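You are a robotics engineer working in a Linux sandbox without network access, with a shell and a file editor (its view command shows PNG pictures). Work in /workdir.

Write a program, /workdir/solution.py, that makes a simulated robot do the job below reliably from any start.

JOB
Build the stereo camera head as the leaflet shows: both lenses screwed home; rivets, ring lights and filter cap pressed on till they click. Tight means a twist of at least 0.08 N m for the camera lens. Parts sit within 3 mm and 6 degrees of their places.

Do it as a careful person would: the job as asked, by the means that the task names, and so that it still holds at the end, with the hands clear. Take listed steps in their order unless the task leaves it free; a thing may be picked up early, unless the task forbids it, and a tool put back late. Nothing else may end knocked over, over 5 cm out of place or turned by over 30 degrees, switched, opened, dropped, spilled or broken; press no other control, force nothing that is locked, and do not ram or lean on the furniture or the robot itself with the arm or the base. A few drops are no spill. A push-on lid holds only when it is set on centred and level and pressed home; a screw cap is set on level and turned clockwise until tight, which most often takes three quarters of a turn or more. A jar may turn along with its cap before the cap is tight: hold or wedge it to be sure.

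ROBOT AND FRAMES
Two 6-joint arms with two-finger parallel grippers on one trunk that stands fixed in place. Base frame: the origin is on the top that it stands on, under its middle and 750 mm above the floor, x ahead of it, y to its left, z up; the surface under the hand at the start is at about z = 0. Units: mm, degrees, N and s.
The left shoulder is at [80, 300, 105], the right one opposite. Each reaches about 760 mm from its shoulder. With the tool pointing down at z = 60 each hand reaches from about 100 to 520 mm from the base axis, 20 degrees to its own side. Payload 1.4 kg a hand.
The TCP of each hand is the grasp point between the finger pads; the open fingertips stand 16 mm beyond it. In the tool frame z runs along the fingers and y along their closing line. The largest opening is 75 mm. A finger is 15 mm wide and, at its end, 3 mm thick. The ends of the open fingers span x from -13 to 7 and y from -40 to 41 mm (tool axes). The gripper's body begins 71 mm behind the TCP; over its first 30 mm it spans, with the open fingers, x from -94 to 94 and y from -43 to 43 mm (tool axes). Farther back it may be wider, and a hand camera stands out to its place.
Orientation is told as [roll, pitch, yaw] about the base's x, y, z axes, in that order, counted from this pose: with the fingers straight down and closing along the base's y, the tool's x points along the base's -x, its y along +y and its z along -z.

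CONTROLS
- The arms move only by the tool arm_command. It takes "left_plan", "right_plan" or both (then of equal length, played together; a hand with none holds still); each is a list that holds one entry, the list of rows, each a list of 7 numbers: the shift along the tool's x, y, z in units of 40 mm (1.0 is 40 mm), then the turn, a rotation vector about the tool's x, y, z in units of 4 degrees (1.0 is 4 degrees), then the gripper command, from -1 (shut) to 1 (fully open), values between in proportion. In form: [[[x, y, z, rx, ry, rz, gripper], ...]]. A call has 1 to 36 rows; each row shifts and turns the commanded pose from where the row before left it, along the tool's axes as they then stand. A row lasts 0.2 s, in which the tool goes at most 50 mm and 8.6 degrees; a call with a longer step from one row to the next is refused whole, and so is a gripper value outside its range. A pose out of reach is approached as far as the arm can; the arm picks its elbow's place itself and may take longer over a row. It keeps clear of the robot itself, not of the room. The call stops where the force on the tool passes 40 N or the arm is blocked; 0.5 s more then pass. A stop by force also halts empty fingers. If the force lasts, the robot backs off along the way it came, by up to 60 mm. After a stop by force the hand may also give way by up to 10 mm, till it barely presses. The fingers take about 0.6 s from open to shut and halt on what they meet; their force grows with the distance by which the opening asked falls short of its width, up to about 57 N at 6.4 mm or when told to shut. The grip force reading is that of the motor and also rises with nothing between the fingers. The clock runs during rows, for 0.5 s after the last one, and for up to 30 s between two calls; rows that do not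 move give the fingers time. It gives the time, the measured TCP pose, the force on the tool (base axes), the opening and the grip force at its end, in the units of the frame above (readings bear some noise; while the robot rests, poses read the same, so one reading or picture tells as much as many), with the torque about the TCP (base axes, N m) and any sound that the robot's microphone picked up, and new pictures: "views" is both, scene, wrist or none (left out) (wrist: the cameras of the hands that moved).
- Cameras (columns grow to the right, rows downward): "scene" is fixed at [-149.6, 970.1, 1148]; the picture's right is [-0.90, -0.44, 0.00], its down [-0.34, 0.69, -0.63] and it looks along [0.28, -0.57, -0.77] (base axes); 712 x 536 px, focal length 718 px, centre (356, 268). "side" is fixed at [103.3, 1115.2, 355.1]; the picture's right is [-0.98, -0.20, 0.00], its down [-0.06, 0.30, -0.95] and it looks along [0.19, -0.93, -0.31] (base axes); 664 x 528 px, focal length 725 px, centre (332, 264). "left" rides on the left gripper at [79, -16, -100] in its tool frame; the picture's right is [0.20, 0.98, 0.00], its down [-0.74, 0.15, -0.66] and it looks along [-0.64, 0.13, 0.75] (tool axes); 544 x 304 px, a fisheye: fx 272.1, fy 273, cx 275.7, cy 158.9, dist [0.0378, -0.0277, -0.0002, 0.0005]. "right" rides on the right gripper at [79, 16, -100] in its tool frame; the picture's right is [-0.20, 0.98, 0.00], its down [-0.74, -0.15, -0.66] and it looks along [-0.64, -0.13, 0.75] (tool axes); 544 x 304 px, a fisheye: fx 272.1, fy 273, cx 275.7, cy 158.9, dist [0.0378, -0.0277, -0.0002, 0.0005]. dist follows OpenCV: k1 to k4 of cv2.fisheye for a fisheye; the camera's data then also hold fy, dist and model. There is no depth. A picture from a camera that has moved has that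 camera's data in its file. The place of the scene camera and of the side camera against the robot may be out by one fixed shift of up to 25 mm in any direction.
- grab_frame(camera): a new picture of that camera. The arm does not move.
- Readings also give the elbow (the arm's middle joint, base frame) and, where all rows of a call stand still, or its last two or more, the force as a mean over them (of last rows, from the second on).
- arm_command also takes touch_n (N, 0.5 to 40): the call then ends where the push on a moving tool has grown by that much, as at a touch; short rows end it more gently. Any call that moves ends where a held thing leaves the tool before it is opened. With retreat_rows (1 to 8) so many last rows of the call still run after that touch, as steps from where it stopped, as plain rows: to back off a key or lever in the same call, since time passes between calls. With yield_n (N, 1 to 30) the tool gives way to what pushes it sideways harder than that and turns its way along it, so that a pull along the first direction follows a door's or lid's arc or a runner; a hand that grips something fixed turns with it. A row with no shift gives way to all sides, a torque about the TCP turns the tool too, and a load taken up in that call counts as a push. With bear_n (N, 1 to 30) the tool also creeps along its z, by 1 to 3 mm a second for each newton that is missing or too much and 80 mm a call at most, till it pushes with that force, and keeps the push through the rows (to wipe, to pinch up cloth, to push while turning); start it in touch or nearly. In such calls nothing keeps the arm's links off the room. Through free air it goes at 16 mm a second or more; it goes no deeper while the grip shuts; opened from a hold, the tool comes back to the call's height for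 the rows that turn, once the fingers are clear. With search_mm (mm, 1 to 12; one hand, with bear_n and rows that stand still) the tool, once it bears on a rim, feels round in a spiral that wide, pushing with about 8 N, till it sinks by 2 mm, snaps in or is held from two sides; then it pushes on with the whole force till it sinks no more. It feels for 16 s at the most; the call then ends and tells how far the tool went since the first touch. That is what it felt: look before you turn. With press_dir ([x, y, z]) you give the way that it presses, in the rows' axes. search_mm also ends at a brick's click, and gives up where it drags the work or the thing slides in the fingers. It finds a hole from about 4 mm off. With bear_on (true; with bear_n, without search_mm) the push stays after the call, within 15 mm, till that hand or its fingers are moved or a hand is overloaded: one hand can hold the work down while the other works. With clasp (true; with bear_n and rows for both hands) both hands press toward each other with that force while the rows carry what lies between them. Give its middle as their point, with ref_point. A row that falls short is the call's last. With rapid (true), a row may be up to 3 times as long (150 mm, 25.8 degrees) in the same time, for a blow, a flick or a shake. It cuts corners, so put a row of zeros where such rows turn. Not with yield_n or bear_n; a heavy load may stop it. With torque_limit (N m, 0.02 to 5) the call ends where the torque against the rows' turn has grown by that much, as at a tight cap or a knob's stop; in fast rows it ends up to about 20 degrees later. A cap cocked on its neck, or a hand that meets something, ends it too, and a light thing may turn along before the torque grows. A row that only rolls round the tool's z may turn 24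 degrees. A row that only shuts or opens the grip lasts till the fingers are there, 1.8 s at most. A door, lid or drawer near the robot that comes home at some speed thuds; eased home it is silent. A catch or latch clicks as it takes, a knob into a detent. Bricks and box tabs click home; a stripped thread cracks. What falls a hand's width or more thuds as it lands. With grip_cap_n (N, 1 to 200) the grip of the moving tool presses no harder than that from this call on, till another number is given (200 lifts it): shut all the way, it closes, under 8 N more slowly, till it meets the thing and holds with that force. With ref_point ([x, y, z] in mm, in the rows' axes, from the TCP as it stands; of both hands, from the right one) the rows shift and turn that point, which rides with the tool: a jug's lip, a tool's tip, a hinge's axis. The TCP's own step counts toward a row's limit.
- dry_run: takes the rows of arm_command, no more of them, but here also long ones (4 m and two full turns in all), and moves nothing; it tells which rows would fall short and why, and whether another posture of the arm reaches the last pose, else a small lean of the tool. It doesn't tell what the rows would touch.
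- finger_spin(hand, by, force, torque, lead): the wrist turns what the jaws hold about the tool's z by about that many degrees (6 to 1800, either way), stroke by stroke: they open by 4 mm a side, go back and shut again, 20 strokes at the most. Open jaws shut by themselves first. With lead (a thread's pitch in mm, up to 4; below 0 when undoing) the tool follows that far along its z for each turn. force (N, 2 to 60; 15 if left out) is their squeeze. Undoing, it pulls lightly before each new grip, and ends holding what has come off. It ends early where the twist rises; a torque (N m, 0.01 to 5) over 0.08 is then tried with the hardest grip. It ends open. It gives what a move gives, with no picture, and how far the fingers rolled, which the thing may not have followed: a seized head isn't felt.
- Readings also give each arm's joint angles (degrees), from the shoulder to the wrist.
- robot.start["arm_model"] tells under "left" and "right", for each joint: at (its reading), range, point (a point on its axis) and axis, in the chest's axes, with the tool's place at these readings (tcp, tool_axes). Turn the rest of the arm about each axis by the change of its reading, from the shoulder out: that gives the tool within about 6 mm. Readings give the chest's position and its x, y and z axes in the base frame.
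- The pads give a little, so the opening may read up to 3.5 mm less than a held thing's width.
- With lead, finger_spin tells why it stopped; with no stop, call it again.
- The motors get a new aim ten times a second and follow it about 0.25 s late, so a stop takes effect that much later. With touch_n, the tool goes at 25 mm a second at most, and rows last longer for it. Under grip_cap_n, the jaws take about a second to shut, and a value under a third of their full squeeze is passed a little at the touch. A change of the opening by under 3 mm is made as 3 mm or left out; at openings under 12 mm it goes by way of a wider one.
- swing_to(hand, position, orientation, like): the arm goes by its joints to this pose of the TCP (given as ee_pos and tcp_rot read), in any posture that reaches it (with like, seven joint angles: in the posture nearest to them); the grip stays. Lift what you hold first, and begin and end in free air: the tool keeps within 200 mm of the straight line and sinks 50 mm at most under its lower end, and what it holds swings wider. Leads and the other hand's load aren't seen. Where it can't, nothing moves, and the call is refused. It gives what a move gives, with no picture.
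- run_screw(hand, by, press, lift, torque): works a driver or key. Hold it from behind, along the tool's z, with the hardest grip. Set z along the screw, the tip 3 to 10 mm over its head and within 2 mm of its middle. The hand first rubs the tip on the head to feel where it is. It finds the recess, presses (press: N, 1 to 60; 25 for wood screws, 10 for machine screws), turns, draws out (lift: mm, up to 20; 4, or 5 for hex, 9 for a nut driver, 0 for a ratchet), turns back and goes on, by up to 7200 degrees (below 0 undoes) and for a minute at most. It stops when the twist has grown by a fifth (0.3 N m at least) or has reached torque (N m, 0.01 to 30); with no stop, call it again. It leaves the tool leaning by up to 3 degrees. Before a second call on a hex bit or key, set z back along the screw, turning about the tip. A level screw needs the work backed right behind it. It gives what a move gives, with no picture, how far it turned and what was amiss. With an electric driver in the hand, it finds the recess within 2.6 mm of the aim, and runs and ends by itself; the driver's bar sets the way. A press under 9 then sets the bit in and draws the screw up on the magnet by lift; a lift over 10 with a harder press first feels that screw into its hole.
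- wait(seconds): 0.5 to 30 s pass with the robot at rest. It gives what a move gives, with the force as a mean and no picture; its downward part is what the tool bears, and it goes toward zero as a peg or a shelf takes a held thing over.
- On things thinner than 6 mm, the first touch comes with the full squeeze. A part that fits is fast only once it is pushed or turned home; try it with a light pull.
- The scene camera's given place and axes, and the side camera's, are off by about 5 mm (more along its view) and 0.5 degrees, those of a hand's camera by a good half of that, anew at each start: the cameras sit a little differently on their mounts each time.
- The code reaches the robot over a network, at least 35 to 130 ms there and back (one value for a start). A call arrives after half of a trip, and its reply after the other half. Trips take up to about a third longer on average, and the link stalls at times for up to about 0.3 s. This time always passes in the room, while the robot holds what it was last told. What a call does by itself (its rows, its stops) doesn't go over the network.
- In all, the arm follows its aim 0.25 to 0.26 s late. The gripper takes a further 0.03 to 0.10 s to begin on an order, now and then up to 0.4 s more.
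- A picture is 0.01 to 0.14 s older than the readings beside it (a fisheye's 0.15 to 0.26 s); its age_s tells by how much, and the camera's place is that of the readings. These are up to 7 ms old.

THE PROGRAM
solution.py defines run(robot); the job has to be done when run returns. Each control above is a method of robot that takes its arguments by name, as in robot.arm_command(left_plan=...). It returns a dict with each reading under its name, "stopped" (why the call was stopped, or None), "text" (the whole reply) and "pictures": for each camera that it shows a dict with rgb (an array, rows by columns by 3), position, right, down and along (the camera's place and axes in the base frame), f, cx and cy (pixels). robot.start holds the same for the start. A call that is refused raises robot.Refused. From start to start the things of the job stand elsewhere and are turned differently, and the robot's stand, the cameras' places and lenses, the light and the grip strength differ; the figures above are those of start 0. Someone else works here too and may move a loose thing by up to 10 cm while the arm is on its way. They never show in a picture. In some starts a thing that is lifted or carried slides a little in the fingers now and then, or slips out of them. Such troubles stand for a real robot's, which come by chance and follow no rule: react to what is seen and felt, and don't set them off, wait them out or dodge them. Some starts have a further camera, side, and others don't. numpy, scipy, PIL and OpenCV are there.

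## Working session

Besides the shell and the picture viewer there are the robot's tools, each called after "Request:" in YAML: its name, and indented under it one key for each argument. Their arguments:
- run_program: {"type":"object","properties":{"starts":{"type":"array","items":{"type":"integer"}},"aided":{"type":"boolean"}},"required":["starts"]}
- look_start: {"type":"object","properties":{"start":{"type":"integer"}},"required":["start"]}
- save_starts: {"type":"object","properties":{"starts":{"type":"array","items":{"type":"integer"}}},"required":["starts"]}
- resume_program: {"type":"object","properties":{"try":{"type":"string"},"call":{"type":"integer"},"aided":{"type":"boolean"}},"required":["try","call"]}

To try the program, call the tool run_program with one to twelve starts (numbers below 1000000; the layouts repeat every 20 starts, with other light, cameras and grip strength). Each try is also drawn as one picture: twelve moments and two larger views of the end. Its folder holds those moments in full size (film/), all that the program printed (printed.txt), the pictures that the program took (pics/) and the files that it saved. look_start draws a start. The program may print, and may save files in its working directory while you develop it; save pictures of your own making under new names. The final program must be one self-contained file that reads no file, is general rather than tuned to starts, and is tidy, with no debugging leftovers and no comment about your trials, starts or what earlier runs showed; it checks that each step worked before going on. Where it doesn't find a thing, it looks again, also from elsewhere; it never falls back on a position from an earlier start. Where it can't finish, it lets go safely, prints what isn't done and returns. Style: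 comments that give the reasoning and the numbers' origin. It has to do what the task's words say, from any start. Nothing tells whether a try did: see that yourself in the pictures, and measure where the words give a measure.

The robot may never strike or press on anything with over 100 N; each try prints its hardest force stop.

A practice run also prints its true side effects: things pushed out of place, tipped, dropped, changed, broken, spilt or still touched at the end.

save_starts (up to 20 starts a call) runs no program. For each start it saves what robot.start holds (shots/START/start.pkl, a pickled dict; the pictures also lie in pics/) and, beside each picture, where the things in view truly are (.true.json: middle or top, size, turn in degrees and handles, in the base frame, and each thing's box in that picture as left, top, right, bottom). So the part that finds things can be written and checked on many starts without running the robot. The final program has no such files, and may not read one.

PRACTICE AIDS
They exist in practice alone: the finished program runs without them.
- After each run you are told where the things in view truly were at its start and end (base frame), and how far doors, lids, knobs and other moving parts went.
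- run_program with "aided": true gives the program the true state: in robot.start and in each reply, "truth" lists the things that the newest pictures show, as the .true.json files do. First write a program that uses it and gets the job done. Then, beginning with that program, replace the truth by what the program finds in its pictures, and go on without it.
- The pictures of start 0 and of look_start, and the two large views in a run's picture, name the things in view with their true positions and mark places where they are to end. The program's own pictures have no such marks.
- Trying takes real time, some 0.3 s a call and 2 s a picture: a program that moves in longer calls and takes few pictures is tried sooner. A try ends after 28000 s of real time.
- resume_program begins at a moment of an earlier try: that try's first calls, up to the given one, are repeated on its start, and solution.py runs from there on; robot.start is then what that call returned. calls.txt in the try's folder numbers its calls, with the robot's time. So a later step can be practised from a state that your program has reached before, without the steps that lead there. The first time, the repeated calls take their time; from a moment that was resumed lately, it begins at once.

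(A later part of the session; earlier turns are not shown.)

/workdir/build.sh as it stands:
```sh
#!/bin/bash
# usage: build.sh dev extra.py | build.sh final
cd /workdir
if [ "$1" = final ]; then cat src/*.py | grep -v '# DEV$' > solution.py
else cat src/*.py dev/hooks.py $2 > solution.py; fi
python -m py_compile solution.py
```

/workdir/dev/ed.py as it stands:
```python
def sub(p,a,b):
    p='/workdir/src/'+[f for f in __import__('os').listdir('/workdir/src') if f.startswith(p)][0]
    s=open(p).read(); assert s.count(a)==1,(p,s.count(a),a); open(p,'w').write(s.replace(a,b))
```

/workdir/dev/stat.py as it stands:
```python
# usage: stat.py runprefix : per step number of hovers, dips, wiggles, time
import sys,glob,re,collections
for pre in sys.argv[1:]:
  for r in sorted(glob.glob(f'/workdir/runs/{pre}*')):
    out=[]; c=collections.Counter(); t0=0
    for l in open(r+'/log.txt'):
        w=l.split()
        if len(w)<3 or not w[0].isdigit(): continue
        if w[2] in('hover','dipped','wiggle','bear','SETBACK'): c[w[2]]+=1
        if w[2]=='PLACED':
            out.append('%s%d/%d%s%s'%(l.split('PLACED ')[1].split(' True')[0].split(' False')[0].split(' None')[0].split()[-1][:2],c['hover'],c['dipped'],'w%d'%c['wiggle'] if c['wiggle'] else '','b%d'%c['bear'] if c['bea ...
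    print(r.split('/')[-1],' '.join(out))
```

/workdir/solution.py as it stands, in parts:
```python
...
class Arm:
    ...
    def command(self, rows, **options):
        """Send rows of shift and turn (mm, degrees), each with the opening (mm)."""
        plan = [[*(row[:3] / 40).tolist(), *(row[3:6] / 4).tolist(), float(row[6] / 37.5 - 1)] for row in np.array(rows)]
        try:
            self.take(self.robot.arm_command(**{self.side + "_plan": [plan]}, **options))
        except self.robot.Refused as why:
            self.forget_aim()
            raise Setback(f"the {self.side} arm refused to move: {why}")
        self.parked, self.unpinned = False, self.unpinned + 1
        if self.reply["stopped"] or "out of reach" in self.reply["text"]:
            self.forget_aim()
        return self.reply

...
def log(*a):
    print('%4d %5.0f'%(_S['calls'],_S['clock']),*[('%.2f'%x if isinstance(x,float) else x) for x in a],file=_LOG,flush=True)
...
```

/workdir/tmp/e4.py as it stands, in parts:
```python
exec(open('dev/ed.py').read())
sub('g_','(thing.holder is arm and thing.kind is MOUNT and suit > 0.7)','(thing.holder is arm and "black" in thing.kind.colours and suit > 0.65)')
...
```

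```bash
cd /workdir && cat src/g_watch.py
```

```text
# ---------------------------------------------------------------------------------------------
# Finding the things, and keeping track of them.
# ---------------------------------------------------------------------------------------------

KIT = [(HOUSING, 1), (PLATE, 1), (BOARD, 2), (PROJECTOR, 1), (MOUNT, 2), (RING, 2), (CAP, 1),
       (RIVET, 4), (LENS, 2)]     # large things come first: they show up the arm's errors best
POOR, FAIR, GOOD = 0.43, 0.57, 0.6      # shares of edges: a right fit has 0.5 to 0.9, a wrong one mostly under 0.4
# Lookouts: how far from the arm's base, and at which bearings toward the other arm.
ARCS = [(240, (72, 45, 15, -15, -45, -68)), (150, (-78, -42, -5, 32, 70)), (330, (-60, -35, -10, 20, 45, 68))]


class Ground:
    """A map of what is dark on the table: the trays, and whatever else is there."""

    def __init__(self):
        self.cells = np.stack(np.meshgrid(np.arange(40, 420, 5.0), np.arange(-620, 620, 5.0), [4.0]), -1)[:, :, 0]
        self.votes = np.zeros(self.cells.shape[:2], np.float32)

    def note(self, view, others):
        points = self.cells.reshape(-1, 3)
        shown = view.shows(points, others) & (np.linalg.norm(points - view.camera[:3, 3], axis=1) < 400)
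        dark = view.colour(["slate", "black"])[view.at(view.project(points))]
        self.votes += (shown * (2 * dark - 1)).reshape(self.votes.shape)

    def blocked(self):
        """The dark cells, without specks."""
        return self.cells[cv2.morphologyEx(np.uint8(self.votes > 0), cv2.MORPH_OPEN, np.ones((3, 3), np.uint8)) > 0]


class Bench:
    """The two arms and the things on the table."""

    def __init__(self, robot):
        self.belief, self.ground = Belief(), Ground()
        self.arms = [Arm(robot, side, self.belief) for side in ("left", "right")]
        self.things = [Thing(kind) for kind, count in KIT for _ in range(count)]
        for thing in self.things:
            self.belief.reset(thing, np.eye(6))
        self.housing, self.plate = self.all(HOUSING)[0], self.all(PLATE)[0]
        self.feet = np.array([(0, 0, 0)] + [(*arm.base, 0) for arm in self.arms])   # of the pole and the arms

    def all(self, kind):
        return [thing for thing in self.things if thing.kind is kind]

    def arm_for(self, thing):
        return min(self.arms, key=lambda arm: norm(arm.base - thing.pose[:2, 3]))

    def near(self, point, radius):
        return [t for t in self.things if t.known and norm(t.pose[:2, 3] - point[:2]) < radius + norm(t.kind.half)]

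    def contents(self, thing):
        """The parts that are seated in a thing, the largest first."""
        return sorted((t for t in self.things if t.seated and t.holder is thing), key=lambda t: -t.kind.size)

    def shape(self, thing):
        """The housing is looked for together with its parts."""
        parts = [(t.body, t.local) for t in self.contents(thing)]
        return Group([(thing.body, np.eye(4))] + parts) if parts else thing.body

    def face(self, thing):
        """Whose colours a thing shows from above, and at what height: the face plate covers the housing."""
        return (PLATE, WALL_Z) if thing is self.housing and self.plate.seated else (thing.kind, 0.0)

    def around(self, thing, but=()):
        """What may hide a thing, as bodies with their poses."""
        return [(t.body, t.pose) for t in self.near(thing.pose[:3, 3], norm(thing.kind.half) + 40)
                if t is not thing and t not in but and (t.holder is not self.housing or self.housing.known)]

    def hand_over(self, thing, holder, doubt, pose=None):
        """From now on the thing rides with this tool or housing, or (None) lies in the room."""
        pose = thing.pose if pose is None else pose
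        axes = both(holder.pose[:3, :3].T) if holder else np.eye(6)
        thing.local, thing.holder = inv(holder.pose) @ pose if holder else pose, holder
        self.belief.reset(thing, axes @ doubt @ axes.T)

    def lose(self, thing):
        log('LOST', thing.kind.name, thing.pose[:3, 3])  # DEV
        thing.local, thing.holder, thing.known, thing.sure = thing.pose, None, False, False
        thing.last_seen, thing.failed = thing.local, []

    def colouring(self, view, thing, T, others):
        """What tint() makes of a thing at T. Where a thing is expected, gloss may stand for its colour."""
        kind, z = self.face(thing)
        return [measure[0] for measure in tint(view, kind, raised(T, z)[None], others, ["grey"] * thing.known)]

    def good(self, view, thing, fit, others):
        """Whether to believe a fit. More is asked of a new find than of a thing that was expected."""
        suit, apart, _ = self.colouring(view, thing, fit.pose, others)
        log(f'    {thing.kind.name} share {fit.share:.2f} n {fit.count} tint {suit:.2f} {apart:.2f}', gap(thing.pose, fit.pose))  # DEV
        if thing.known:
            return fit.share > POOR and fit.count >= 8 and suit > 0.2
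        return fit.share > FAIR and fit.count >= 12 + thing.kind.size / 4 and suit * apart > 0.58 * thing.kind.match

    def turn_right(self, view, thing, fit, others):
        """A round barrel fits fairly well at any heading, so a middling fit is tried at other headings too."""
        if thing.kind in (MOUNT, PROJECTOR) and not thing.holder and 0.3 < fit.share < 0.7:
            best = max((search(view, thing.body, fit.pose @ flat(yaw=yaw), spread(1.5, 0.5, 0.5, 12), others, 2)
                        for yaw in range(30, thing.kind.period, 30)), key=lambda f: f.share)
            if best.share > fit.share + 0.12 and best.count > 25:
                log('    TURNED', fit.share, best.share, gap(fit.pose, best.pose))  # DEV
                thing.local = thing.local @ flat(yaw=yaw_of(best.pose) - yaw_of(fit.pose))
                self.belief.loosen(thing, spread(1, 0, 0, 10))
                return best
        return fit

    def sight(self, arm, view, thing):
        """Fit a known thing and learn from it. False if it isn't there, None if the view can't tell."""
        view.camera = arm.camera
        T, doubt, body = thing.pose, self.belief.doubt(arm, thing), self.shape(thing)
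        if norm(T[:3, 3] - arm.camera[:3, 3]) > 260 + 1.5 * thing.kind.size:
            return None
        others = self.around(thing, self.contents(thing))
        points = view.outline(body, T, others)[0]
        if len(points) < max(8, 0.3 * thing.kind.size):
            return None
        slopes = pixel_slopes(view, T, points[::5, 1])
        blur = math.sqrt(np.einsum("nki,ij,nkj->", slopes, doubt, slopes) / len(slopes))
        fit = refine(view, body, T, 2 * doubt, others) if blur < 2.5 else Fit(T)
        if fit.share < GOOD:
            fit = max(fit, search(view, body, T, 2 * doubt, others), key=lambda f: f.share)
        stray = np.zeros((6, 6))
        # It may have been nudged, or have slid and swung between the pads. The housing's thin
        # walls fit quite well one wall's thickness off, so there a better fit is always sought.
        if fit.share < GOOD or thing is self.housing:
            wide = (np.diag(np.square([12, 0.5, 7, 1.5, 10, 1.5])) if thing.holder is arm
                    else spread(4, 0.1, 0.1, 3) if thing is self.housing else spread(5, 2, 2, 5))
            axes = both(thing.holder.pose[:3, :3]) if thing.holder else np.eye(6)
            other = search(view, body, T, 2 * doubt + axes @ wide @ axes.T, others)
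            margin = 0.04 if thing is self.housing else 0.1
            if (other.share > max(fit.share + margin, POOR + 0.07) and other.count > 0.6 * len(points)
                    and (thing is self.housing or other.share > GOOD
                         or self.colouring(view, thing, other.pose, others)[1] > 0.25)):
                log('    stray', fit.share, gap(fit.pose, other.pose))  # DEV
                fit, stray = other, wide
        fit = self.turn_right(view, thing, fit, others)
        if not self.good(view, thing, fit, others):
            suit, _, shown = self.colouring(view, thing, T, others)
            # A black part in the fingers shows few edges against a dark ground.
            return None if shown < 0.5 or (thing.holder is arm and "black" in thing.kind.colours and suit > 0.65) else False
        thing.sure |= fit.share > FAIR and not stray.any()
        self.belief.loosen(thing, stray)
        self.take_in(arm, view, thing, fit)
        return True

    def take_in(self, arm, view, thing, fit):
        """Learn from a fit. That of the housing with its parts only serves to start from: each
        has its own play, so each is fitted anew."""
        if not self.contents(thing):
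            return self.belief.learn(arm, thing, fit)
        anchor = inv(view.camera) @ fit.pose
        for member in [thing] + self.contents(thing):
            view.camera = arm.camera
            shift = view.camera @ anchor @ inv(thing.pose)
            others = [(t.body, shift @ t.pose if thing in (t, t.holder) else t.pose)
                      for t in self.near(member.pose[:3, 3], norm(member.kind.half) + 40) if t is not member]
            own = refine(view, member.body, shift @ member.pose, spread(0.8, 0.5, 0.3, 0.5), others, (2.5, 2, 1.5))
            if own.share > POOR and own.count >= 8:
                self.belief.learn(arm, member, own)
            log(f'      . {member.kind.name} share {own.share:.2f} n {own.count}', member.local[:3, 3], yaw_of(member.local))  # DEV

    def discover(self, arm, view, missing):
        """Look for these things, which are all of one kind, in the whole picture."""
        kind = missing[0].kind
        # One that was handled may have dropped, even onto the housing. Flat things may
        # lie on others; the rest stand on the table, in a tray or in a socket.
        dropped = kind is not HOUSING and any(thing.home is not None for thing in missing)
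        rise, tilt = (9, 7) if dropped else {PLATE: (8, 4), BOARD: (6, 4), HOUSING: (0.3, 0.1)}.get(kind, (0.6, 0.4))
        face, above = self.face(missing[0])
        for z in [kind.rest, WALL_Z - 8] if dropped else [kind.rest]:
            view.camera = scanned = arm.camera
            for guess in scan(view, face, arm.pose[:3, 3], 260, z + above):
                # Each find corrects the camera's pose, so keep to the ray on which this one showed.
                view.camera = arm.camera
                sight = arm.camera[:3, :3] @ apply(inv(scanned), guess[:3, 3] - above * UP)
                guess = frame(arm.camera[:3, 3] + sight * (z - arm.camera[2, 3]) / sight[2], guess[:3, :3])
                if not missing or self.taken(kind, guess):
                    continue
                thing = missing[0]
                if kind is HOUSING and thing.last_seen is not None:     # its parts tell its ends apart
                    guess = guess @ flat(yaw=180 * round(wrap(yaw_of(thing.last_seen) - yaw_of(guess)) / 180))
                self.hand_over(thing, None, spread(100, rise, tilt, 12 if kind.period else 0.01), guess)
                # The colours have told its direction from the camera, but not its distance.
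                told = np.pad(np.eye(3) - np.outer(sight, sight) / (sight @ sight), (0, 3)) / (2 + kind.size / 12) ** 2
                doubt = np.linalg.inv(np.linalg.inv(self.belief.doubt(arm, thing)) + told)
                body, others = self.shape(thing), self.around(thing)
                fit = search(view, body, guess, doubt, others)
                if 0.3 < fit.share < GOOD:
                    fit = max(fit, search(view, body, fit.pose, doubt / 3, others), key=lambda f: f.share)
                fit = self.turn_right(view, thing, fit, others)
                if self.good(view, thing, fit, others) and not self.taken(kind, fit.pose):
                    self.belief.learn(arm, thing, fit)
                    thing.known, thing.sure = True, kind.size > 100
                    missing.remove(thing)
                    log('FOUND', kind.name, thing.pose[:3, 3], yaw_of(thing.pose), tilt_of(thing.pose))  # DEV

    def taken(self, kind, T):
        """Whether another of its kind is there already, or the robot's feet and clamps, which are black too."""
        return (any(t.known and norm(t.pose[:2, 3] - T[:2, 3]) < 0.7 * kind.size for t in self.all(kind))
                or np.linalg.norm(self.feet[:, :2] - T[:2, 3], axis=1).min() < 90 or T[0, 3] < 50)

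    def observe(self, arm, *things, seek=()):
        """Take a picture, fit these things, and look for those to seek that are missing.
        Tells for each thing what sight() made of it."""
        view, seen = arm.look(), dict.fromkeys(things)
        for thing in seen:
            if thing.known and not thing.seated and (thing.holder is not self.housing or self.housing.known):
                seen[thing] = self.sight(arm, view, thing)
            if seen[thing] is False and thing.holder is None and thing in seek:
                self.lose(thing)
        for kind, _ in KIT:
            missing = [thing for thing in seek if thing.kind is kind and not thing.known]
            if missing:
                self.discover(arm, view, missing)
        if self.housing.known and not arm.held:
            view.camera = arm.camera
            self.ground.note(view, [(t.body, t.pose) for t in self.things if t.known and t.kind.size > 100])
        snap(self, arm, view, [t for t in self.things if t.known] if seek else things)  # DEV
        return seen

    def lookout(self, arm, radius, bearing, twist=0):
        """A pose from which the hand camera shows the table from about 70 mm inside this radius to 100 mm outside."""
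        x, y = arm.base + radius * turn((0, 0, bearing))[:2, 0]
        T = tool_down((x, y, np.interp(radius, (240, 330), (135, 120))), bearing + twist)
        return flat(x=-arm.overhang(T)) @ T

    def lookouts(self, arm, arcs=ARCS, twist=0):
        return [self.lookout(arm, radius, -np.sign(arm.base[1]) * bearing, twist)
                for radius, bearings in arcs for bearing in bearings]

    def facing(self, arm, point, twist=0):
        """The lookout that has a point of the table between the open fingers."""
        return self.lookout(arm, np.clip(norm(point - arm.base), 150, 370), np.clip(arm.bearing(flat(*point)), -80, 80), twist)

    def survey(self, arm, poses, seek, enough=lambda: False):
        """Look for things from one pose after another, until enough() holds."""
        for T in poses:
            if enough():
                break
            self.clear_way(arm)
            arm.opening = arm.opening if arm.held else WIDEST
            try:
                arm.travel(T)
            except Setback as why:  # DEV
                log('lookout', T[:3, 3], why)  # DEV
                continue  # DEV
            except Setback:     # the robot's own body may rule a pose out
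                continue
            self.observe(arm, *self.things, seek=seek)

    def confirm(self, thing):
        """The leaflet shows the parts too, but a drawing doesn't look right from a second place."""
        if thing.known and not thing.sure:
            arm = self.arm_for(thing)
            self.survey(arm, [self.facing(arm, thing.pose[:2, 3], twist) for twist in (-20, 25)], [], lambda: thing.sure)
            thing.known = thing.sure
            log('CONFIRM', thing.kind.name, thing.sure)  # DEV
        return thing.sure

    def find(self, thing):
        """Make sure where a thing is. If it is missing, look first round where it was last, then all over
        the table, and also with the fingers, which hide much, turned aside."""
        if self.confirm(thing):
            return
        others = [t for t in self.all(thing.kind) if t is not thing]
        places = [thing.last_seen] + [t.pose if t.home is None else t.home for t in others if t.known]
        hint = next((T[:2, 3] for T in places if T is not None), np.array([300.0, 0]))
        poses = [(arm, T) for arm in self.arms for T in self.lookouts(arm) + self.lookouts(arm, twist=50)]
        arm = min(self.arms, key=lambda a: norm(a.base - hint))
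        # Changing arms takes long, so each has its turn near the hint, and then farther off.
        poses.sort(key=lambda p: (norm(p[1][:2, 3] - hint) > 160, p[0] is not arm, norm(p[1][:2, 3] - hint)))
        for arm, T in [(arm, self.facing(arm, hint))] + poses:
            self.survey(arm, [T], [thing] + others)
            if self.confirm(thing):
                return
        raise Setback(f"no {thing.kind.name} to be found")

    def clear_way(self, arm):
        """The arms keep each other off by some 250 mm, so the idle one waits out at its side."""
        for other in self.arms:
            if other is not arm:
                other.park()
```

```bash
cd /workdir && cat src/h_hands.py
```

```text
# ---------------------------------------------------------------------------------------------
# Picking things up and setting them down.
# ---------------------------------------------------------------------------------------------

PLAY = 14.0         # how much wider than a part the fingers open
HOUSING_N = 9.6     # its weight, as the arm reads it


def outline_gap(T, half, points):
    """How far the nearest point lies outside a rectangle with these half sides at pose T."""
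    outside = np.maximum(np.abs(apply(inv(T), points)[:, :2]) - half, 0)
    return np.linalg.norm(outside, axis=1).min(initial=1e3)


class Hands(Bench):
    def awkward(self, arm, T, thing, width):
        """What it costs to have the tool at T, its fingers round this width of the thing and then open."""
        hand = apply(T, HAND)
        cost = abs(arm.twist(T)) / 2 + arm.overhang(T)
        cost += 5 * max(70 - outline_gap(T, HAND[-1, :2], self.feet + T[2, 3] * UP), 0)
        fingers = apply(T, np.r_[Fingers(width + PLAY, 1.5).points(), Fingers(width, 1.5).points()])
        for other in self.near(T[:3, 3], 60):
            if other is not thing and other.holder is not arm:
                local = apply(inv(other.pose), fingers)
                cost += 20 * np.any([prism.holds(local) for prism in other.body.prisms], axis=0).sum()
        for other in self.near(T[:3, 3], 140):      # a hand that leans comes down on one side
            low = hand[hand[:, 2] < other.pose[2, 3] + other.kind.height + 20]
            cost += 10 * max(25 - outline_gap(other.pose, other.kind.half, low), 0) * (other.holder is not arm)
        return cost

    def reach_cost(self, arm, T):
        """Over T there must be room for a run-up; from 1000 on it can't be."""
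        room = min(arm.room(T), arm.room(raised(T, 14)))
        return 1000 if room < 0.5 else 15 * max(5 - room, 0)

    def grasp_cost(self, arm, thing, grasp):
        """Something unseen may be in the way of a grasp, so its like is put last once it has failed."""
        T = thing.pose @ grasp.pose
        failures = sum(norm(g.pose[:3, 3] - grasp.pose[:3, 3]) < 10 and abs(g.pose[:3, 1] @ grasp.pose[:3, 1]) > 0.8
                       for g in thing.failed)
        grounded = thing.pose[2, 3] < 10 and grasp.pose[2, 3] < Fingers.TIP - 1     # no room for the tips below it
        return (grasp.cost + 200 * failures + 2000 * grounded + self.awkward(arm, T, thing, grasp.width)
                + self.reach_cost(arm, T))

    def best_grasp(self, arm, thing, also=lambda grasp: 0):
        """The cheapest grasp; where the arm reaches none, one with the fingers swung outward."""
        axis = thing.pose[:3, :3].T @ arm.outward(thing.pose)
        for leans in ([0], [5, 10, 15, 20]):
            grasps = [g.leant(lean * axis) for g in thing.kind.grasps for lean in leans]
            grasp = min(grasps, key=lambda g: self.grasp_cost(arm, thing, g) + also(g))
            log('grasp', thing.kind.name, self.grasp_cost(arm, thing, grasp), also(grasp), yaw_of(thing.pose @ grasp.pose), tilt_of(thing.pose), leans)  # DEV
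            if self.reach_cost(arm, thing.pose @ grasp.pose) < 1000:
                return grasp
        raise Setback(f"the {thing.kind.name} is out of reach")

    def watch(self, arm, thing):
        """Look at a thing that the hand is going for, with its neighbours as landmarks."""
        neighbours = [t for t in self.near(thing.pose[:3, 3], 90) if not isinstance(t.holder, Arm)]
        before = thing.pose
        if not self.observe(arm, thing, *neighbours)[thing]:
            self.lose(thing)
            raise Setback(f"the {thing.kind.name} isn't where it was")
        if abs(gap(before, thing.pose)[5]) > 20:
            raise Setback(f"the {thing.kind.name} lies turned")

    def holding(self, arm):
        """The pads give by up to 3.5 mm."""
        return arm.held is not None and max(arm.grasp.width - 4.5, 1) < arm.width < arm.grasp.width + 3

    def pick(self, arm, thing, grasp):
        self.clear_way(arm)
        arm.opening, arm.grasp = min(grasp.width + PLAY, WIDEST), grasp
        thing.failed.append(grasp)
        arm.travel(raised(thing.pose @ grasp.pose, 48))
        self.watch(arm, thing)
        for _ in range(3):      # the fingertips are still over it here
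            arm.move(arm.leaning(raised(thing.pose @ grasp.pose, 22)))
            self.watch(arm, thing)
            if norm(gap(thing.pose @ grasp.pose, arm.pose)[:2]) < PLAY / 3:
                break
        for _ in range(3):
            arm.settle(thing.pose @ grasp.pose, [(0, 0, 12)], 0.8, 2)
            self.watch(arm, thing)
            miss = gap(thing.pose @ grasp.pose, arm.pose)[:3]
            log('at grasp', gap(np.eye(4), inv(thing.pose @ grasp.pose) @ arm.pose))  # DEV
            if not 1.6 < norm(miss) < 6:
                break
        if norm(miss[:2]) > 3 or abs(miss[2]) > 4:
            raise Setback(f"the fingers don't get round the {thing.kind.name}")
        doubt = self.belief.doubt(arm, thing)
        arm.grip(0)
        log('gripped', arm.width, arm.reply[arm.side + '_gripper_force'])  # DEV
        arm.held = thing
        # Round a rivet alone the pads give by 1.4 mm. If less, they pinch its socket and would lift the tray.
        if not self.holding(arm) or (thing.kind is RIVET and not thing.holder and arm.width > grasp.width - 1.05):
            arm.held = None
            arm.grip(grasp.width + PLAY)
            raise Setback(f"the fingers missed the {thing.kind.name}")
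        thing.failed.remove(grasp)
        thing.home, thing.arm = thing.home if thing.holder else thing.pose, arm
        self.hand_over(thing, arm, doubt + spread(0.7, 0.5, 1.0, 1.5 if thing.kind.period else 0.01),
                       thing.pose @ grasp.pose @ inv(grasp.hold))

    def lift(self, arm, height):
        part = arm.held
        path = arm.line(raised(arm.pose, 14), 40)   # out of its socket before the tool may lean
        path += arm.line(arm.leaning(raised(arm.pose, height)), 60, path[-1])
        arm.play(path, force=HOUSING_N * UP * (part.kind is HOUSING))
        part.body = part.kind.body
        self.belief.loosen(part, spread(0.5, 0.5, 1, 0.5))
        self.check_hold(arm, self.observe(arm, part))

    def check_hold(self, arm, seen):
        if not self.holding(arm):
            raise Setback(f"the {arm.held.kind.name} has slipped out of the fingers")
        if seen[arm.held] is False:
            arm.held.known = False
            raise Setback(f"the {arm.held.kind.name} has slid in the fingers")

    def let_go(self, arm, holder=None, pose=None):
        """Take the strain off the joints, open, and draw the fingers up and clear."""
        part = arm.held
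        arm.push(np.zeros(3), 3)
        arm.grip(arm.grasp.width + 10)
        arm.held, part.body = None, part.kind.stowed
        loose = holder is None
        self.hand_over(part, holder, spread(1.5 if loose else 0.6, 0.4, 0.5, 1.5 if part.kind.period else 0.01), pose)
        path = arm.line(raised(arm.pose, 12), 60)
        arm.play(path + arm.line(arm.leaning(raised(arm.pose, 28)), 80, path[-1]), free=False)

    def set_down(self, arm, T):
        """Lower the held thing to its pose T on the table or in the tray."""
        part = arm.held
        tool = raised(T, -3) @ inv(part.local)
        arm.move(raised(tool, max(TIP_REACH + 1 - tool[2, 3], 0)), 25, free=False)      # fingertips off the table
        self.let_go(arm, None, frame((*part.pose[:2, 3], T[2, 3]), T[:3, :3]))

    def free_place(self, thing, candidates, cost):
        """The cheapest pose for a long thing on the bare table that leaves room for the fingers."""
        blocked = [self.ground.blocked()] + [apply(t.pose, t.kind.spots / [0.85, 0.85, 1]) for t in self.things
                                             if t.known and t is not thing and t.holder is None]
        blocked, half = np.concatenate(blocked), thing.kind.half

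        def total(T):
            corners = apply(T, [(a * half[0], b * half[1], 0) for a in (1, -1) for b in (1, -1)])
            return (cost(T) + 30 * max(18 - outline_gap(T, half, blocked), 0)
                    + 10 * max(118 - outline_gap(T, half, self.feet), 0) + 10 * max(corners[:, 0].max() + 25 - STAND_X, 0))
        return min(candidates, key=total)

    def put_back(self, arm):
        """Set the held part down upright: where it came from, or on the bare table if that takes less aim."""
        part, goal = arm.held, arm.held.home

        def cost(T):
            tool = T @ inv(part.local)
            return self.awkward(arm, tool, part, arm.grasp.width) + self.reach_cost(arm, tool)

        if part.kind in (MOUNT, PROJECTOR, LENS, CAP, RING):
            places = [flat(*arm.base + radius * turn((0, 0, bearing))[:2, 0], 0, bearing + yaw)
                      for radius in (200, 260) for bearing in range(-60, 61, 12) for yaw in range(0, 360, 45)]
            goal = self.free_place(part, places, cost)
        if part.kind is not HOUSING:
            self.clear_way(arm)
            arm.travel(raised(goal, 25) @ inv(part.local))
        self.set_down(arm, goal)
        if not part.known:
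            self.lose(part)

    def askew(self, arm):
        """Whether the held part has slid so far that it would swing on at the next touch."""
        slide = arm.held.local @ arm.grasp.hold
        return norm(apply(slide, PAD) - PAD) > 6 or tilt_of(slide) > 7

    def check_slide(self, arm):
        """Such a part is set down, to be taken anew. A rivet can't stand, so it has to go in as it hangs."""
        kind = arm.held.kind
        if self.askew(arm) and kind is not RIVET:
            self.put_back(arm)
            raise Setback(f"the {kind.name} has slid in the fingers")
```

```bash
cd /workdir && sed -n 1,240p src/i_job.py
```

```text
# ---------------------------------------------------------------------------------------------
# The job.
# ---------------------------------------------------------------------------------------------

HOVER = 2.0         # a part waits this far over its hole while its aim is checked
TRIES = 5           # for each step
REACH = 425.0       # how far from its base an arm still gets over a rivet's hole, fingers down
PLATE_Z = WALL_Z + 0.3
FACE_Z = PLATE_Z + PLATE_T
MOUNT_Z = STANDOFF_Z + BOARD_T
MOUNT_TOP = MOUNT_Z + MOUNT_H
POST_Z = 40.0       # where a rivet meets the housing
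NOSE_TOP = FLOOR_Z + 42.4
LENS_Z, LENS_TURNS = 49.1, 3      # a lens runs down 3 mm on a thread of 1 mm pitch
CAP_Z = 46.9
# The pads slip round a lens at 0.008 N m or more for each N of squeeze, so a light grip gives what
# is asked and spares the thread. Tight is those 0.08 N m, and 0.07 that the last joint's friction may add.
SCREW_GRIP, TIGHT = 18.0, 0.15


class Step:
    """A part and its place. Heights are those of the part's foot over the table.
    seat: gives its pose in the housing when home, and mouth, where to aim it on the way in.
    entry: where it meets its pins or hole, which it must hit to within so many mm at span from its axis.
    ledge: where it may catch once it is guided. stop: how far short of home it is lowered."""

    def __init__(self, kind, seat, entry, within, span=0.0, mouth=None, ledge=None, finish=None, stop=0.0):
        self.kind, self.name, self.seat, self.mouth = kind, kind.name, seat, mouth or seat
        self.entry, self.within, self.span, self.ledge, self.finish, self.stop = entry, within, span, ledge, finish, stop
        self.part, self.turned = None, np.eye(4)
        self.entered = self.fast = self.done = False
        self.wound = 0      # degrees that it has been screwed in

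    def engaged(self):
        """The height under which it counts as in. A press fit may hold it up once it is past its last edge."""
        near_home = self.seat()[2, 3] + self.stop + 2.5
        return max(near_home, (self.ledge or self.entry) - 3) if self.kind in (RIVET, CAP, RING) else near_home


class Job(Hands):
    def __init__(self, robot):
        super().__init__(robot)

        def at(x, y, z):
            return lambda: flat(x, y, z)

        def on(step, z):
            return lambda: flat(*step.part.local[:2, 3], z)

        def barrels():      # the mounts have a mm of play on their pins
            a, b = (step.part.local[:2, 3] for step in mounts)
            return flat(*(a + b) / 2, PLATE_Z, math.degrees(math.atan2(a[1] - b[1], a[0] - b[0])))

        def plate_hole(x, y):   # on the side of it that is toward the housing's hole
            def mouth():
                off = min(apply(self.plate.local, [(*c, 0) for c in CORNERS])[:, :2] - [x, y], key=norm)
                return flat(*[x, y] + off * max(1 - 0.2 / norm(off), 0), FACE_Z - SHANK)
            return mouth

        ends = (LENS_X, -LENS_X)
        # The fingers reach below a board and get no deeper into the housing: it slides down the pins by itself.
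        boards = [Step(BOARD, at(x, 0, STANDOFF_Z), PIN_Z, 0.8, 16.5, stop=8.5) for x in ends]
        mounts = [Step(MOUNT, at(x, 0, MOUNT_Z), PIN_Z, 0.7, 16.5) for x in ends]
        projector = Step(PROJECTOR, at(0, 0, FLOOR_Z), SOCKET_Z + 0.4, 0.65, 10)
        plate = Step(PLATE, at(0, 0, PLATE_Z), MOUNT_TOP, 0.7, LENS_X, barrels, MOUNT_TOP)
        rivets = [Step(RIVET, at(*c, FACE_Z - SHANK), FACE_Z, 0.5, 0, plate_hole(*c), POST_Z, self.press, 2) for c in CORNERS]
        lenses = [Step(LENS, on(mount, LENS_Z), MOUNT_TOP, 0.5, finish=self.screw, stop=LENS_TURNS) for mount in mounts]
        cap = Step(CAP, on(projector, CAP_Z), NOSE_TOP, 0.5, finish=self.press, stop=2)
        rings = [Step(RING, on(lens, FACE_Z), LENS_Z + 27.3, 0.8, ledge=MOUNT_TOP, finish=self.press, stop=2) for lens in lenses]
        self.begun = False
        self.steps = [*boards, *mounts, projector, plate, *rivets, *lenses, cap, *rings]

    def fitted(self):
        return [step.part for step in self.steps if step.done]

    def loose(self, kind):
        return [t for t in self.all(kind) if t not in self.fitted()]

    # -- getting ready

    def look_round(self):
        for arm in self.arms:
            for T in self.lookouts(arm, ARCS[:1])[2:]:
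                arm.travel(T)
                if arm.find_mount():
                    break
            arm.park()
        for arm in self.arms:
            self.survey(arm, self.lookouts(arm, ARCS[:2]), self.things)

    def strain(self, T):
        """How far the arms must reach for a housing at T; the one with the rivets also works 40 mm higher."""
        corners = apply(T, [(*c, 0) for c in CORNERS])[:, :2]
        rivets = [t for t in self.loose(RIVET) + self.loose(RING) if t.known]
        high = self.arm_for(rivets[0]) if rivets else None
        return max(np.linalg.norm(corners - arm.base, axis=1).max() - 40 * (arm is not high) for arm in self.arms)

    def place_housing(self):
        """Carry it, by a wall and just off the table, to where both arms reach all of it."""
        housing = self.housing
        self.find(housing)
        arm, start = self.arm_for(housing), housing.pose
        costs = {g: self.grasp_cost(arm, housing, g) / 10 for g in HOUSING.grasps}

        def carry(T, grasp):    # the last joint can't go round, and stops at about 125 degrees
            a, b = start @ grasp.pose, T @ grasp.pose
            angle = wrap(yaw_of(T) - yaw_of(start))
            twist = arm.twist(a) + angle - arm.bearing(b) + arm.bearing(a)
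            return 0.1 * abs(angle) + 5 * max(abs(twist) - 100, 0)

        places = [flat(x, y, 0, yaw_of(start) + a) for x in range(160, 241, 10) for y in range(-90, 91, 10)
                  for a in range(-150, 151, 15)]
        goal = self.free_place(housing, places, lambda T: self.strain(T) + min(costs[g] + carry(T, g) for g in costs))
        log('housing goal', goal[:2, 3], yaw_of(goal), self.strain(goal), 'from', start[:2, 3], yaw_of(start), self.strain(start))  # DEV
        if self.strain(start) < self.strain(goal) + 15 and start[0, 3] > goal[0, 3] - 15:
            return
        self.pick(arm, housing, self.best_grasp(arm, housing, lambda g: 5 * carry(goal, g) + self.reach_cost(arm, goal @ g.hold)))
        self.lift(arm, 18)
        # It turns halfway, where it is farthest from the leaflet and the trays.
        halfway = (start[:3, 3] + goal[:3, 3]) / 2
        for T in (frame(halfway, start[:3, :3]), frame(halfway, goal[:3, :3]), goal):
            housing.home = T
            arm.move(raised(T, 18) @ inv(housing.local), 60)
            self.check_hold(arm, self.observe(arm, housing))
        arm.move(raised(goal, 1) @ inv(housing.local), 20, free=False)
        self.set_down(arm, goal)
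        self.watch(arm, housing)
        log('housing at', gap(goal, housing.pose))  # DEV

    def clear_plate(self):
        """If the face plate lies on or over the parts that go in before it, lay it on the table."""
        plate = self.plate
        self.find(plate)
        under = [t for kind in (BOARD, MOUNT, PROJECTOR) for t in self.loose(kind)]
        if all(t.known and outline_gap(plate.pose, PLATE.half, apply(t.pose, t.kind.margin @ np.eye(2, 3))) > 3 for t in under):
            return
        if plate.pose[2, 3] < 2:
            return
        arm, start = self.arm_for(plate), plate.pose
        grasp = self.best_grasp(arm, plate)
        side = np.sign(arm.base[1])
        places = [flat(x, side * y, 0, yaw) for x in range(180, 301, 15) for y in range(100, 361, 15) for yaw in range(0, 360, 30)]
        goal = self.free_place(plate, places, lambda T: abs(arm.twist(T @ grasp.pose)) / 3
                               + abs(norm((T @ grasp.pose)[:2, 3] - arm.base) - 250) / 3
                               + 3 * max(50 - outline_gap(self.housing.pose, HOUSING.half, apply(T, PLATE.spots)), 0))
        log('plate goal', goal[:2, 3], yaw_of(goal))  # DEV
        self.pick(arm, plate, grasp)
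        self.lift(arm, 35)
        arm.travel(raised(goal, 25) @ inv(plate.local))
        plate.home = goal
        self.check_hold(arm, self.observe(arm, plate))
        self.set_down(arm, goal)
        self.watch(arm, plate)
        self.survey(arm, sorted(self.lookouts(arm), key=lambda T: norm(T[:2, 3] - start[:2, 3]))[:4],
                    under, lambda: all(t.known for t in under))

    # -- fitting a part

    def seat(self, step):
        return self.housing.pose @ step.seat() @ step.turned

    def mouth(self, step, z):
        """The pose in which the part is lined up for its way in, at height z."""
        T = self.housing.pose @ step.mouth() @ step.turned
        return raised(T, z - step.mouth()[2, 3])

    def over_seat(self, step, z):
        """The tool's pose that has the part on its seat's axis at height z."""
        return raised(self.seat(step), z - step.seat()[2, 3]) @ inv(step.part.local)

    def level(self, step):
        """The part's height, measured from the housing."""
        return apply(inv(self.housing.pose), step.part.pose[:3, 3])[2]

    def past(self, step, edge):
        return self.level(step) < edge - 1.2

    def review(self, arm):
        """Look at the housing, with all that is in it, and at the held part."""
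        seen = self.observe(arm, self.housing, arm.held)
        self.check_hold(arm, seen)
        if seen[self.housing] is False:
            self.lose(self.housing)
            raise Setback("the housing isn't where it was")

    def stir(self):
        """After a touch the housing may have moved a little, and its parts within their play."""
        self.belief.loosen(self.housing, spread(0.4, 0, 0, 0.25))
        for part in self.fitted():
            self.belief.loosen(part, spread(0.35, 0, 0, 0.3 if part.kind.period else 0))

    def bring(self, arm, step):
        """Carry the part over its place, in whichever of its like turns suits the hand best."""
        part = step.part
        self.check_slide(arm)

        def cost(turned):
            T = self.housing.pose @ step.seat() @ turned @ inv(part.local)
            rise = step.entry + HOVER - step.seat()[2, 3]
            return self.awkward(arm, T, part, arm.grasp.width) + self.reach_cost(arm, raised(T, rise))

        step.turned = min((flat(yaw=a) for a in range(0, 360, step.kind.period or 15)), key=cost)
        log('seat cost', cost(step.turned), yaw_of(self.seat(step) @ inv(part.local)))  # DEV
        if cost(step.turned) >= 1000:
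            raise Setback(f"the {step.name}'s place is out of reach")
        self.clear_way(arm)
        if step.kind is PLATE:      # first beside the housing, where it doesn't hide it
            arm.travel(self.mouth(step, step.entry + 22) @ flat(y=np.sign(arm.grasp.pose[1, 3]) * -50) @ inv(part.local))
            self.review(arm)
            arm.move(self.mouth(step, step.entry + 14) @ inv(part.local))
        else:
            arm.travel(self.mouth(step, step.entry + 18) @ inv(part.local))
        self.review(arm)

    def enter(self, arm, step, offset):
        """Line the part up HOVER over its entry and dip it in. Tells whether it went in."""
        part = step.part
        ends = apply(part.local, [(step.span, 0, 0), (-step.span, 0, 0)])
        for _ in range(3):
            self.check_slide(arm)
            goal = moved(self.mouth(step, step.entry), np.r_[HOVER * arm.dip_line()[0] + offset, 0, 0, 0])
            arm.settle(goal @ inv(part.local), ends, 0.8 * step.within, 3)
            self.review(arm)
            miss = gap(self.mouth(step, step.entry), part.pose)
            aside = norm((miss[:3] - offset - miss[2] * arm.dip_line()[0])[:2])
            log('hover', aside, miss)  # DEV
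            if math.hypot(aside, step.span * math.radians(miss[5])) < step.within and 0.5 < miss[2] < 3.5:
                break
        return self.dip(arm, step, step.entry)

    def dip(self, arm, step, edge):
        """Lower the part past an edge with the shoulder alone: one moving joint keeps its line, six don't.
        The shoulder may stick some 2 mm short, so the aim then goes deeper. Tells whether it got past."""
        q, above, shoulder = arm.q.copy(), self.level(step) - edge, arm.dip_line()[1]
        for depths in (np.linspace(0, above + 3.5, 5)[1:], above + np.array([4.7, 6])):
            arm.play([q - depth * shoulder for depth in depths], free=False)
            log('dipped', gap(self.mouth(step, edge), step.part.pose), arm.reply[arm.side + '_mean force'])  # DEV
            if self.past(step, edge):
```

```bash
cd /workdir && sed -n 241,470p src/i_job.py
```

```text
                return True
        return False

    def sink(self, arm, step, z):
        """Lower the part on its seat's axis toward height z. The soft joints make 0.5 N of each mm that it stays short."""
        arm.move(self.over_seat(step, z), 12, free=False)
        log('sunk', z, gap(self.seat(step), step.part.pose), 'level', self.level(step), arm.reply[arm.side + '_mean force'])  # DEV

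    def wiggle(self, arm, step):
        """The part is guided, but bears on an edge. Lean on it lightly and push it to and fro, each
        time along another line, until it drops. What guides it is light and slides along."""
        for k in range(12):
            if self.past(step, step.ledge):
                break
            q = arm.joints(self.mouth(step, self.level(step)) @ inv(step.part.local), arm.q)
            arm.play([q] * 3, free=False, force=0.85 * math.sqrt(k) * turn((0, 0, 160 * k))[:, 0] - 2.0 * UP)
            log('wiggle', k, gap(self.seat(step), step.part.pose), arm.reply[arm.side + '_mean force'])  # DEV
        arm.push(np.zeros(3), 2)

    def hop(self, arm, step):
        """A rivet is through the plate, but stands beside the hole under it. Sliding would drag the
        housing round, so it hops: up by less than the plate is thick, across with the plate in tow, and down."""
        height = min(self.level(step), PLATE_Z) + 1.3
        for k in range(8):
            spot = 0.35 * math.sqrt(k) * turn((0, 0, 137 * k))[:, 0] + 1.3 * arm.dip_line()[0] * [1, 1, 0]
            arm.move(raised(arm.pose, height - self.level(step)), 12, free=False)
            arm.move(moved(self.over_seat(step, height), np.r_[spot, 0, 0, 0]), 12, free=False)
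            log('hop', k, gap(self.seat(step), step.part.pose), self.level(step))  # DEV
            if self.dip(arm, step, step.ledge) or self.level(step) > FACE_Z - 1.5:      # in, or out on the plate
                break

    def insert(self, arm, step):
        home = step.seat()[2, 3]
        for k in range(7):
            # The pictures may be off by a few tenths of a mm, so later tries go round the aim.
            inside = self.enter(arm, step, 0.5 * (k > 1) * turn((0, 0, 144 * k))[:, 0])
            if step.ledge and (inside or step.ledge == step.entry):
                if step.ledge < step.entry:
                    self.sink(arm, step, step.ledge - 3.5)
                if not self.past(step, step.ledge):
                    (self.hop if step.kind is RIVET else self.wiggle)(arm, step)
                    self.stir()
                inside = self.past(step, step.ledge)
            if inside:
                self.sink(arm, step, home + step.stop - 1.5)
                self.stir()
                self.belief.loosen(step.part, spread(0.3, 0.5, 1, 0.5))
                self.review(arm)
                log('seen', gap(self.seat(step), step.part.pose))  # DEV
                if self.level(step) < step.engaged():
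                    return
        raise Setback(f"the {step.name} won't go in")

    def press(self, arm, step):
        """Push straight down, harder and harder, until it clicks. From about 25 N on a part slides in the fingers."""
        for newtons in range(8, 29, 4):
            if not self.belief.latched:
                q = arm.joints(self.over_seat(step, self.level(step)), arm.q)
                arm.play([q] * 4, free=False, force=-newtons * UP)
                log('bear', newtons, gap(self.seat(step), step.part.pose), arm.reply[arm.side + '_mean force'])  # DEV
        return self.belief.latched

    def screw(self, arm, step):
        """Turn the lens clockwise, stroke by stroke, until the pads slip round it with enough twist.
        Slipping pads walk off it, so the strokes are short from just before the thread's end on."""
        start, axis = arm.pose, frame(step.part.pose[:3, 3])

        def pose(angle):
            return axis @ flat(yaw=angle) @ inv(axis) @ start

        def roll(begin, end, **options):
            path = [arm.q]
            for angle in np.linspace(begin, end, math.ceil(abs(end - begin) / 7.5) + 1)[1:]:
                path.append(arm.joints(pose(angle), path[-1]))
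            arm.play(path[1:], free=False, **options)
            return arm.reply[arm.side + "_ft_torque"][2]

        def limit(by):      # as far as the joints allow, with the last one at most 80 degrees off its middle
            angle = 0
            while np.sign(by) * (arm.twist(start) + angle) < 80 and arm.room(pose(angle + by)) > 3:
                angle += by
            return angle

        first, last = limit(5), limit(-5)
        if first - last < 40:
            raise Setback("there is no room to turn the lens")
        angle, tight, squeeze = 0, 0, SCREW_GRIP
        for stroke in range(40):
            span = min(max(360 * LENS_TURNS - 15 - step.wound, 20), first - last)
            if stroke or last > -20:
                begin = np.clip(span / 2, last + span, first)
                arm.grip(arm.grasp.width + 8)
                roll(angle, begin)
                angle = begin
            end = max(angle - span, last)
            arm.grip(0, squeeze)
            twist = roll(angle, end, force=-4 * UP)
            log('stroke', step.wound + angle - end, twist, squeeze, arm.width, arm.reply[arm.side + '_gripper_force'], arm.pose[2, 3] - start[2, 3])  # DEV
            if not self.holding(arm):
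                raise Setback("the fingers have slipped off the lens")
            step.wound, angle = step.wound + angle - end, end
            # Two strokes must agree: one reading alone may come from a joint that stuck.
            tight = tight + 1 if twist > TIGHT and step.wound >= 360 * LENS_TURNS else 0
            if tight == 2:
                return True
            if not tight and step.wound > 360 * LENS_TURNS + 20:
                squeeze = min(squeeze + 3, 33)
            arm.push(np.zeros(3), 2)
        return False

    def inspect(self, arm, step):
        """See that the part sits right, and from now on count it as one with the housing."""
        part, seat = step.part, step.seat() @ step.turned
        seen = self.observe(arm, self.housing, part)[part]
        miss = gap(seat, part.local)
        right = seen and norm(miss[:3]) < 2.5 and norm(miss[3:5]) < 4
        log('PLACED', step.name, seen, miss, part.local[2, 3])  # DEV
        if not step.fast and not (right and not step.finish):
            if seen:
                step.entered = bool(step.finish and norm(miss[:2]) < 2.5 and miss[2] < step.stop + 2.5)
            else:
                self.lose(part)
            raise Setback(f"the {step.name} doesn't sit right")
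        pose = moved(seat, miss * [1, 1, 0, 0, 0, 1] * bool(right))
        self.hand_over(part, self.housing, spread(0.4, 0.1, 0.1, 0.4 if part.kind.period else 0.01), self.housing.pose @ pose)
        step.done = part.seated = True

    def fit(self, step):
        if not self.housing.known:
            self.regain_housing()
        # A part that went astray in an earlier try comes first: it may be in the way.
        part = step.part = step.part or min(self.loose(step.kind), key=lambda t: (not t.sure, not t.known, t.pose[0, 3]))
        if not part.sure:
            self.find(part)
            step.entered &= bool(step.finish) and norm(gap(self.seat(step), part.pose)[:3]) < step.stop + 4
        arm = part.arm if part.holder else self.arm_for(part)
        if not step.fast:
            if arm.held is not part:
                self.pick(arm, part, self.best_grasp(arm, part))
                if not step.entered:
                    self.belief.latched = False
                    self.lift(arm, 30)
                    log('in hand', inv(part.local)[:3, 3], tilt_of(part.pose))  # DEV
            if not step.entered:
                self.bring(arm, step)
                checkpoint(self, 'over')  # DEV
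                self.insert(arm, step)
                step.entered, step.wound = True, 0
            try:    # a part that hangs askew is taken anew for this
                step.fast = bool(step.finish and not self.askew(arm) and step.finish(arm, step))
            finally:    # what may be fast is never lifted again
                short = 0 if step.fast or not step.finish else step.stop
                self.let_go(arm, self.housing, raised(self.seat(step), short))
                if step.finish == self.press:   # a catch may take or let go as the fingers open
                    step.fast = self.belief.latched
        self.inspect(arm, step)

    def regain_housing(self):
        self.find(self.housing)
        if self.strain(self.housing.pose) > REACH and not self.plate.seated:
            for arm in self.arms:
                if arm.held:
                    self.put_back(arm)
            self.place_housing()

    def recover(self):
        """After a setback: see what the hands still hold, and get clear. A part that is held well stays in the hand."""
        for arm in self.arms:
            part = arm.held
            if part and not self.holding(arm):
                arm.held, arm.force = None, np.zeros(3)
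                self.lose(part)
            elif part and (not part.known or part.kind is HOUSING or not self.begun):
                self.put_back(arm)
            if not arm.parked:
                arm.play(arm.rise(), free=False, force=np.zeros(3))

    def attempt(self, action, *arguments):
        for left in reversed(range(TRIES)):
            try:
                if left < TRIES - 1:
                    self.recover()
                return action(*arguments)
            except Setback as why:
                log('SETBACK', why)  # DEV
                if not left:
                    raise

    def prepare(self):
        self.attempt(self.look_round)
        self.attempt(self.place_housing)
        self.attempt(self.clear_plate)

    def assemble(self):
        self.begun = True
        for step in self.steps:
            if not step.done:
                checkpoint(self, 'before')  # DEV
                self.attempt(self.fit, step)
        for arm in self.arms:
            arm.park()

    def give_up(self):
        """Put back what the hands hold, and get clear. One thing that fails doesn't hold up the rest."""
        self.begun = False
        for action in (self.recover, self.recover, *(arm.park for arm in self.arms)):
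            try:
                action()
            except Setback as why:
                print("While clearing up:", why)
        print("Not done:", ", ".join(step.name for step in self.steps if not step.done) or "parking the arms")


def run(robot):
    job = Job(robot)
    try:
        job.prepare()
        job.assemble()
        print("The camera head is built.")
    except Setback as why:
        print("Giving up:", why)
        job.give_up()
```

```bash
cd /workdir && cat dev/ed.py && python - <<'EOF'
exec(open('dev/ed.py').read())
sub('f_', """        except self.robot.Refused as why:
            log('swing refused', why)  # DEV
            pass
""", """        except self.robot.Refused as why:  # DEV
            log('swing refused', why)  # DEV
        except self.robot.Refused:      # the reckoned aim then has to do, and the pictures correct it
            pass
""")
EOF
./build.sh final && wc -l solution.py && grep -n -E '\blog\(|snap\(|checkpoint|_S\b|DEV' solution.py; python -m pyflakes solution.py 2>&1 | head; python - <<'EOF'
import ast,re,collections
src=open('/workdir/solution.py').read()
t=ast.parse(src)
names=collections.Counter(re.findall(r'[A-Za-z_][A-Za-z_0-9]*', src))
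defs=set()
for n in ast.walk(t):
    if isinstance(n,(ast.FunctionDef,ast.ClassDef)): defs.add(n.name)
    if isinstance(n,ast.Name) and isinstance(n.ctx,ast.Store): defs.add(n.id)
    if isinstance(n,ast.Attribute) and isinstance(n.ctx,ast.Store): defs.add(n.attr)
    if isinstance(n,ast.arg): defs.add(n.arg)
print([d for d in defs if names[d]==1])
# locals stored but not loaded
for f in ast.walk(t):
    if isinstance(f,ast.FunctionDef):
        st={n.id for n in ast.walk(f) if isinstance(n,ast.Name) and isinstance(n.ctx,ast.Store)}|{a.arg for a in f.args.args}
        ld={n.id for n in ast.walk(f) if isinstance(n,ast.Name) and isinstance(n.ctx,ast.Load)}
        u=st-ld-{'_','self'}
        if u: print(f.name,u)
print(max(len(l) for l in src.splitlines()))
print([ (i+1,len(l)) for i,l in enumerate(src.splitlines()) if len(l)>125])
EOF
```

```text
def sub(p,a,b):
    p='/workdir/src/'+[f for f in __import__('os').listdir('/workdir/src') if f.startswith(p)][0]
    s=open(p).read(); assert s.count(a)==1,(p,s.count(a),a); open(p,'w').write(s.replace(a,b))
2019 solution.py
407:            r, g, b = np.log((cv2.GaussianBlur(self.rgb, (0, 0), 1.2) + 6) / (self.white + 6)).transpose(2, 0, 1)
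python3.13: No module named pyflakes
['on_plane']
seen_from {'eye'}
131
[(1351, 127), (1642, 126), (1645, 129), (1692, 130), (1709, 128), (1716, 131), (1926, 126)]
```

```bash
cd /workdir && python dev/stat.py 029 | cut -c1-260; grep -n -E 'SETBACK|LOST' runs/029_start*/log.txt | cut -c1-200
```

```text
029_start48 bo2/2 bo2/2 mo3/1 mo2/2 pr2/1 pl2/2w8 ri1/2b2 ri2/2b3 ri3/3b3 ri2/1b3 le2/1 le3/1 ca3/1b1 li5/3b4 li2/1b4
029_start51 bo2/1 bo1/1 mo1/1 mo1/1 pr5/7 pl2/4w16 ri1/3b3 ri2/2b3 ri2/1b3 ri2/1b3 le3/1 le3/1 ca2/1b2 li2/1b4 li2/1b4
029_start53 bo2/1 bo1/2 mo3/1 mo2/2 pr2/1 pl3/2 ri2/1b3 ri3/4b3 ri9/10b3 ri2/2b3 le3/1 le2/1 ca3/1b3 li2/1b3 li4/3b4
029_start56 bo2/2 bo2/1 mo2/1 mo3/1 pr4/3 pl2/2w7 ri3/2b4 ri2/1b2 ri2/1b3 ri2/6b2 le2/1 le2/1 ca2/1b4 li2/1b4 li1/1b4
029_start57 bo3/1 bo1/1 mo2/1 mo3/2 pr3/1 pl6/4w21 ri2/1b2 ri3/2b3 ri6/5b3 ri4/31b3 le3/1 le1/1 ca2/1b2 li3/1b4 li3/1b4
029_start58 bo3/1 bo1/2 mo2/1 mo1/1 pr3/1 pl4/4w12 ri3/1b3 ri2/2b2 ri4/3b3 ri3/2b3 le3/1 le2/1 ca2/1b2 li2/1b5 li1/1b4
029_start59 bo2/1 bo2/1 mo4/1 mo1/1 pr5/4 pl1/2w5 ri1/3b3 ri3/2b3 ri3/2b3 ri2/8b4 le2/1 le3/1 ca3/1b2 li2/1w5b5 li1/1w2b5
029_start61 bo1/1 bo2/1 mo2/1 mo2/2 pr6/3 pl1/1 ri2/2b3 ri2/1b3 ri3/2b3 ri3/1b3 le2/1 le3/1 ca3/1b2 li2/2b5 li2/1b4
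029_start63 bo2/2 bo2/2 mo2/2 mo3/1 pr2/1 pl3/2w8 ri3/5b2 ri3/2b4 ri2/1b3 ri2/1b3 le2/1 le2/1 ca3/2b2 li2/1b5 li12/19b4
029_start64 bo2/1 bo2/1 mo3/1 mo1/1 pr1/1 pl3/1 ri2/1b3 ri2/2b3 ri5/5b3 ri4/4b3 le1/1 le2/1 ca3/1b1 li2/1b5 li2/1b5
029_start65 bo2/1 bo3/1 mo2/1 mo2/1 pr2/1 pl2/2 ri5/3b3 ri2/4b3 ri3/1b3 ri2/2b4 le3/1 le2/1 ca2/1b5 li2/1b4 li1/1b4
029_start66 bo1/1 bo2/1 mo1/2 mo2/1 pr2/1 pl2/2w1 ri5/3b3 ri2/2b3 ri3/1b2 ri3/1b3 le4/3 le2/1 ca2/1b5 li2/1b4 li1/1b4
runs/029_start48/log.txt:368: 268   415 SETBACK the dot projector has slid in the fingers
runs/029_start56/log.txt:365: 271   433 SETBACK the dot projector has slid in the fingers
runs/029_start56/log.txt:489: 319   507 SETBACK the left arm was stopped: stopped in row 9 (left hand): the held thing left the tool; the commanded pose is now the measured one
runs/029_start56/log.txt:490: 319   507 LOST face plate [239.56  74.04  91.14]
runs/029_start59/log.txt:119:  87   127 LOST housing [253.48 137.52   0.01]
runs/029_start59/log.txt:120:  87   127 SETBACK the housing isn't where it was
runs/029_start59/log.txt:274: 220   346 SETBACK the lens mount has slid in the fingers
runs/029_start59/log.txt:278: 224   353 LOST lens mount [161.97 475.99   0.  ]
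runs/029_start59/log.txt:279: 224   353 SETBACK the lens mount isn't where it was
runs/029_start63/log.txt:1479: 738  1294 SETBACK the ring light won't go in
runs/029_start64/log.txt:264: 201   312 LOST lens mount [267.56 458.17   4.28]
runs/029_start64/log.txt:265: 201   312 SETBACK the lens mount isn't where it was
```

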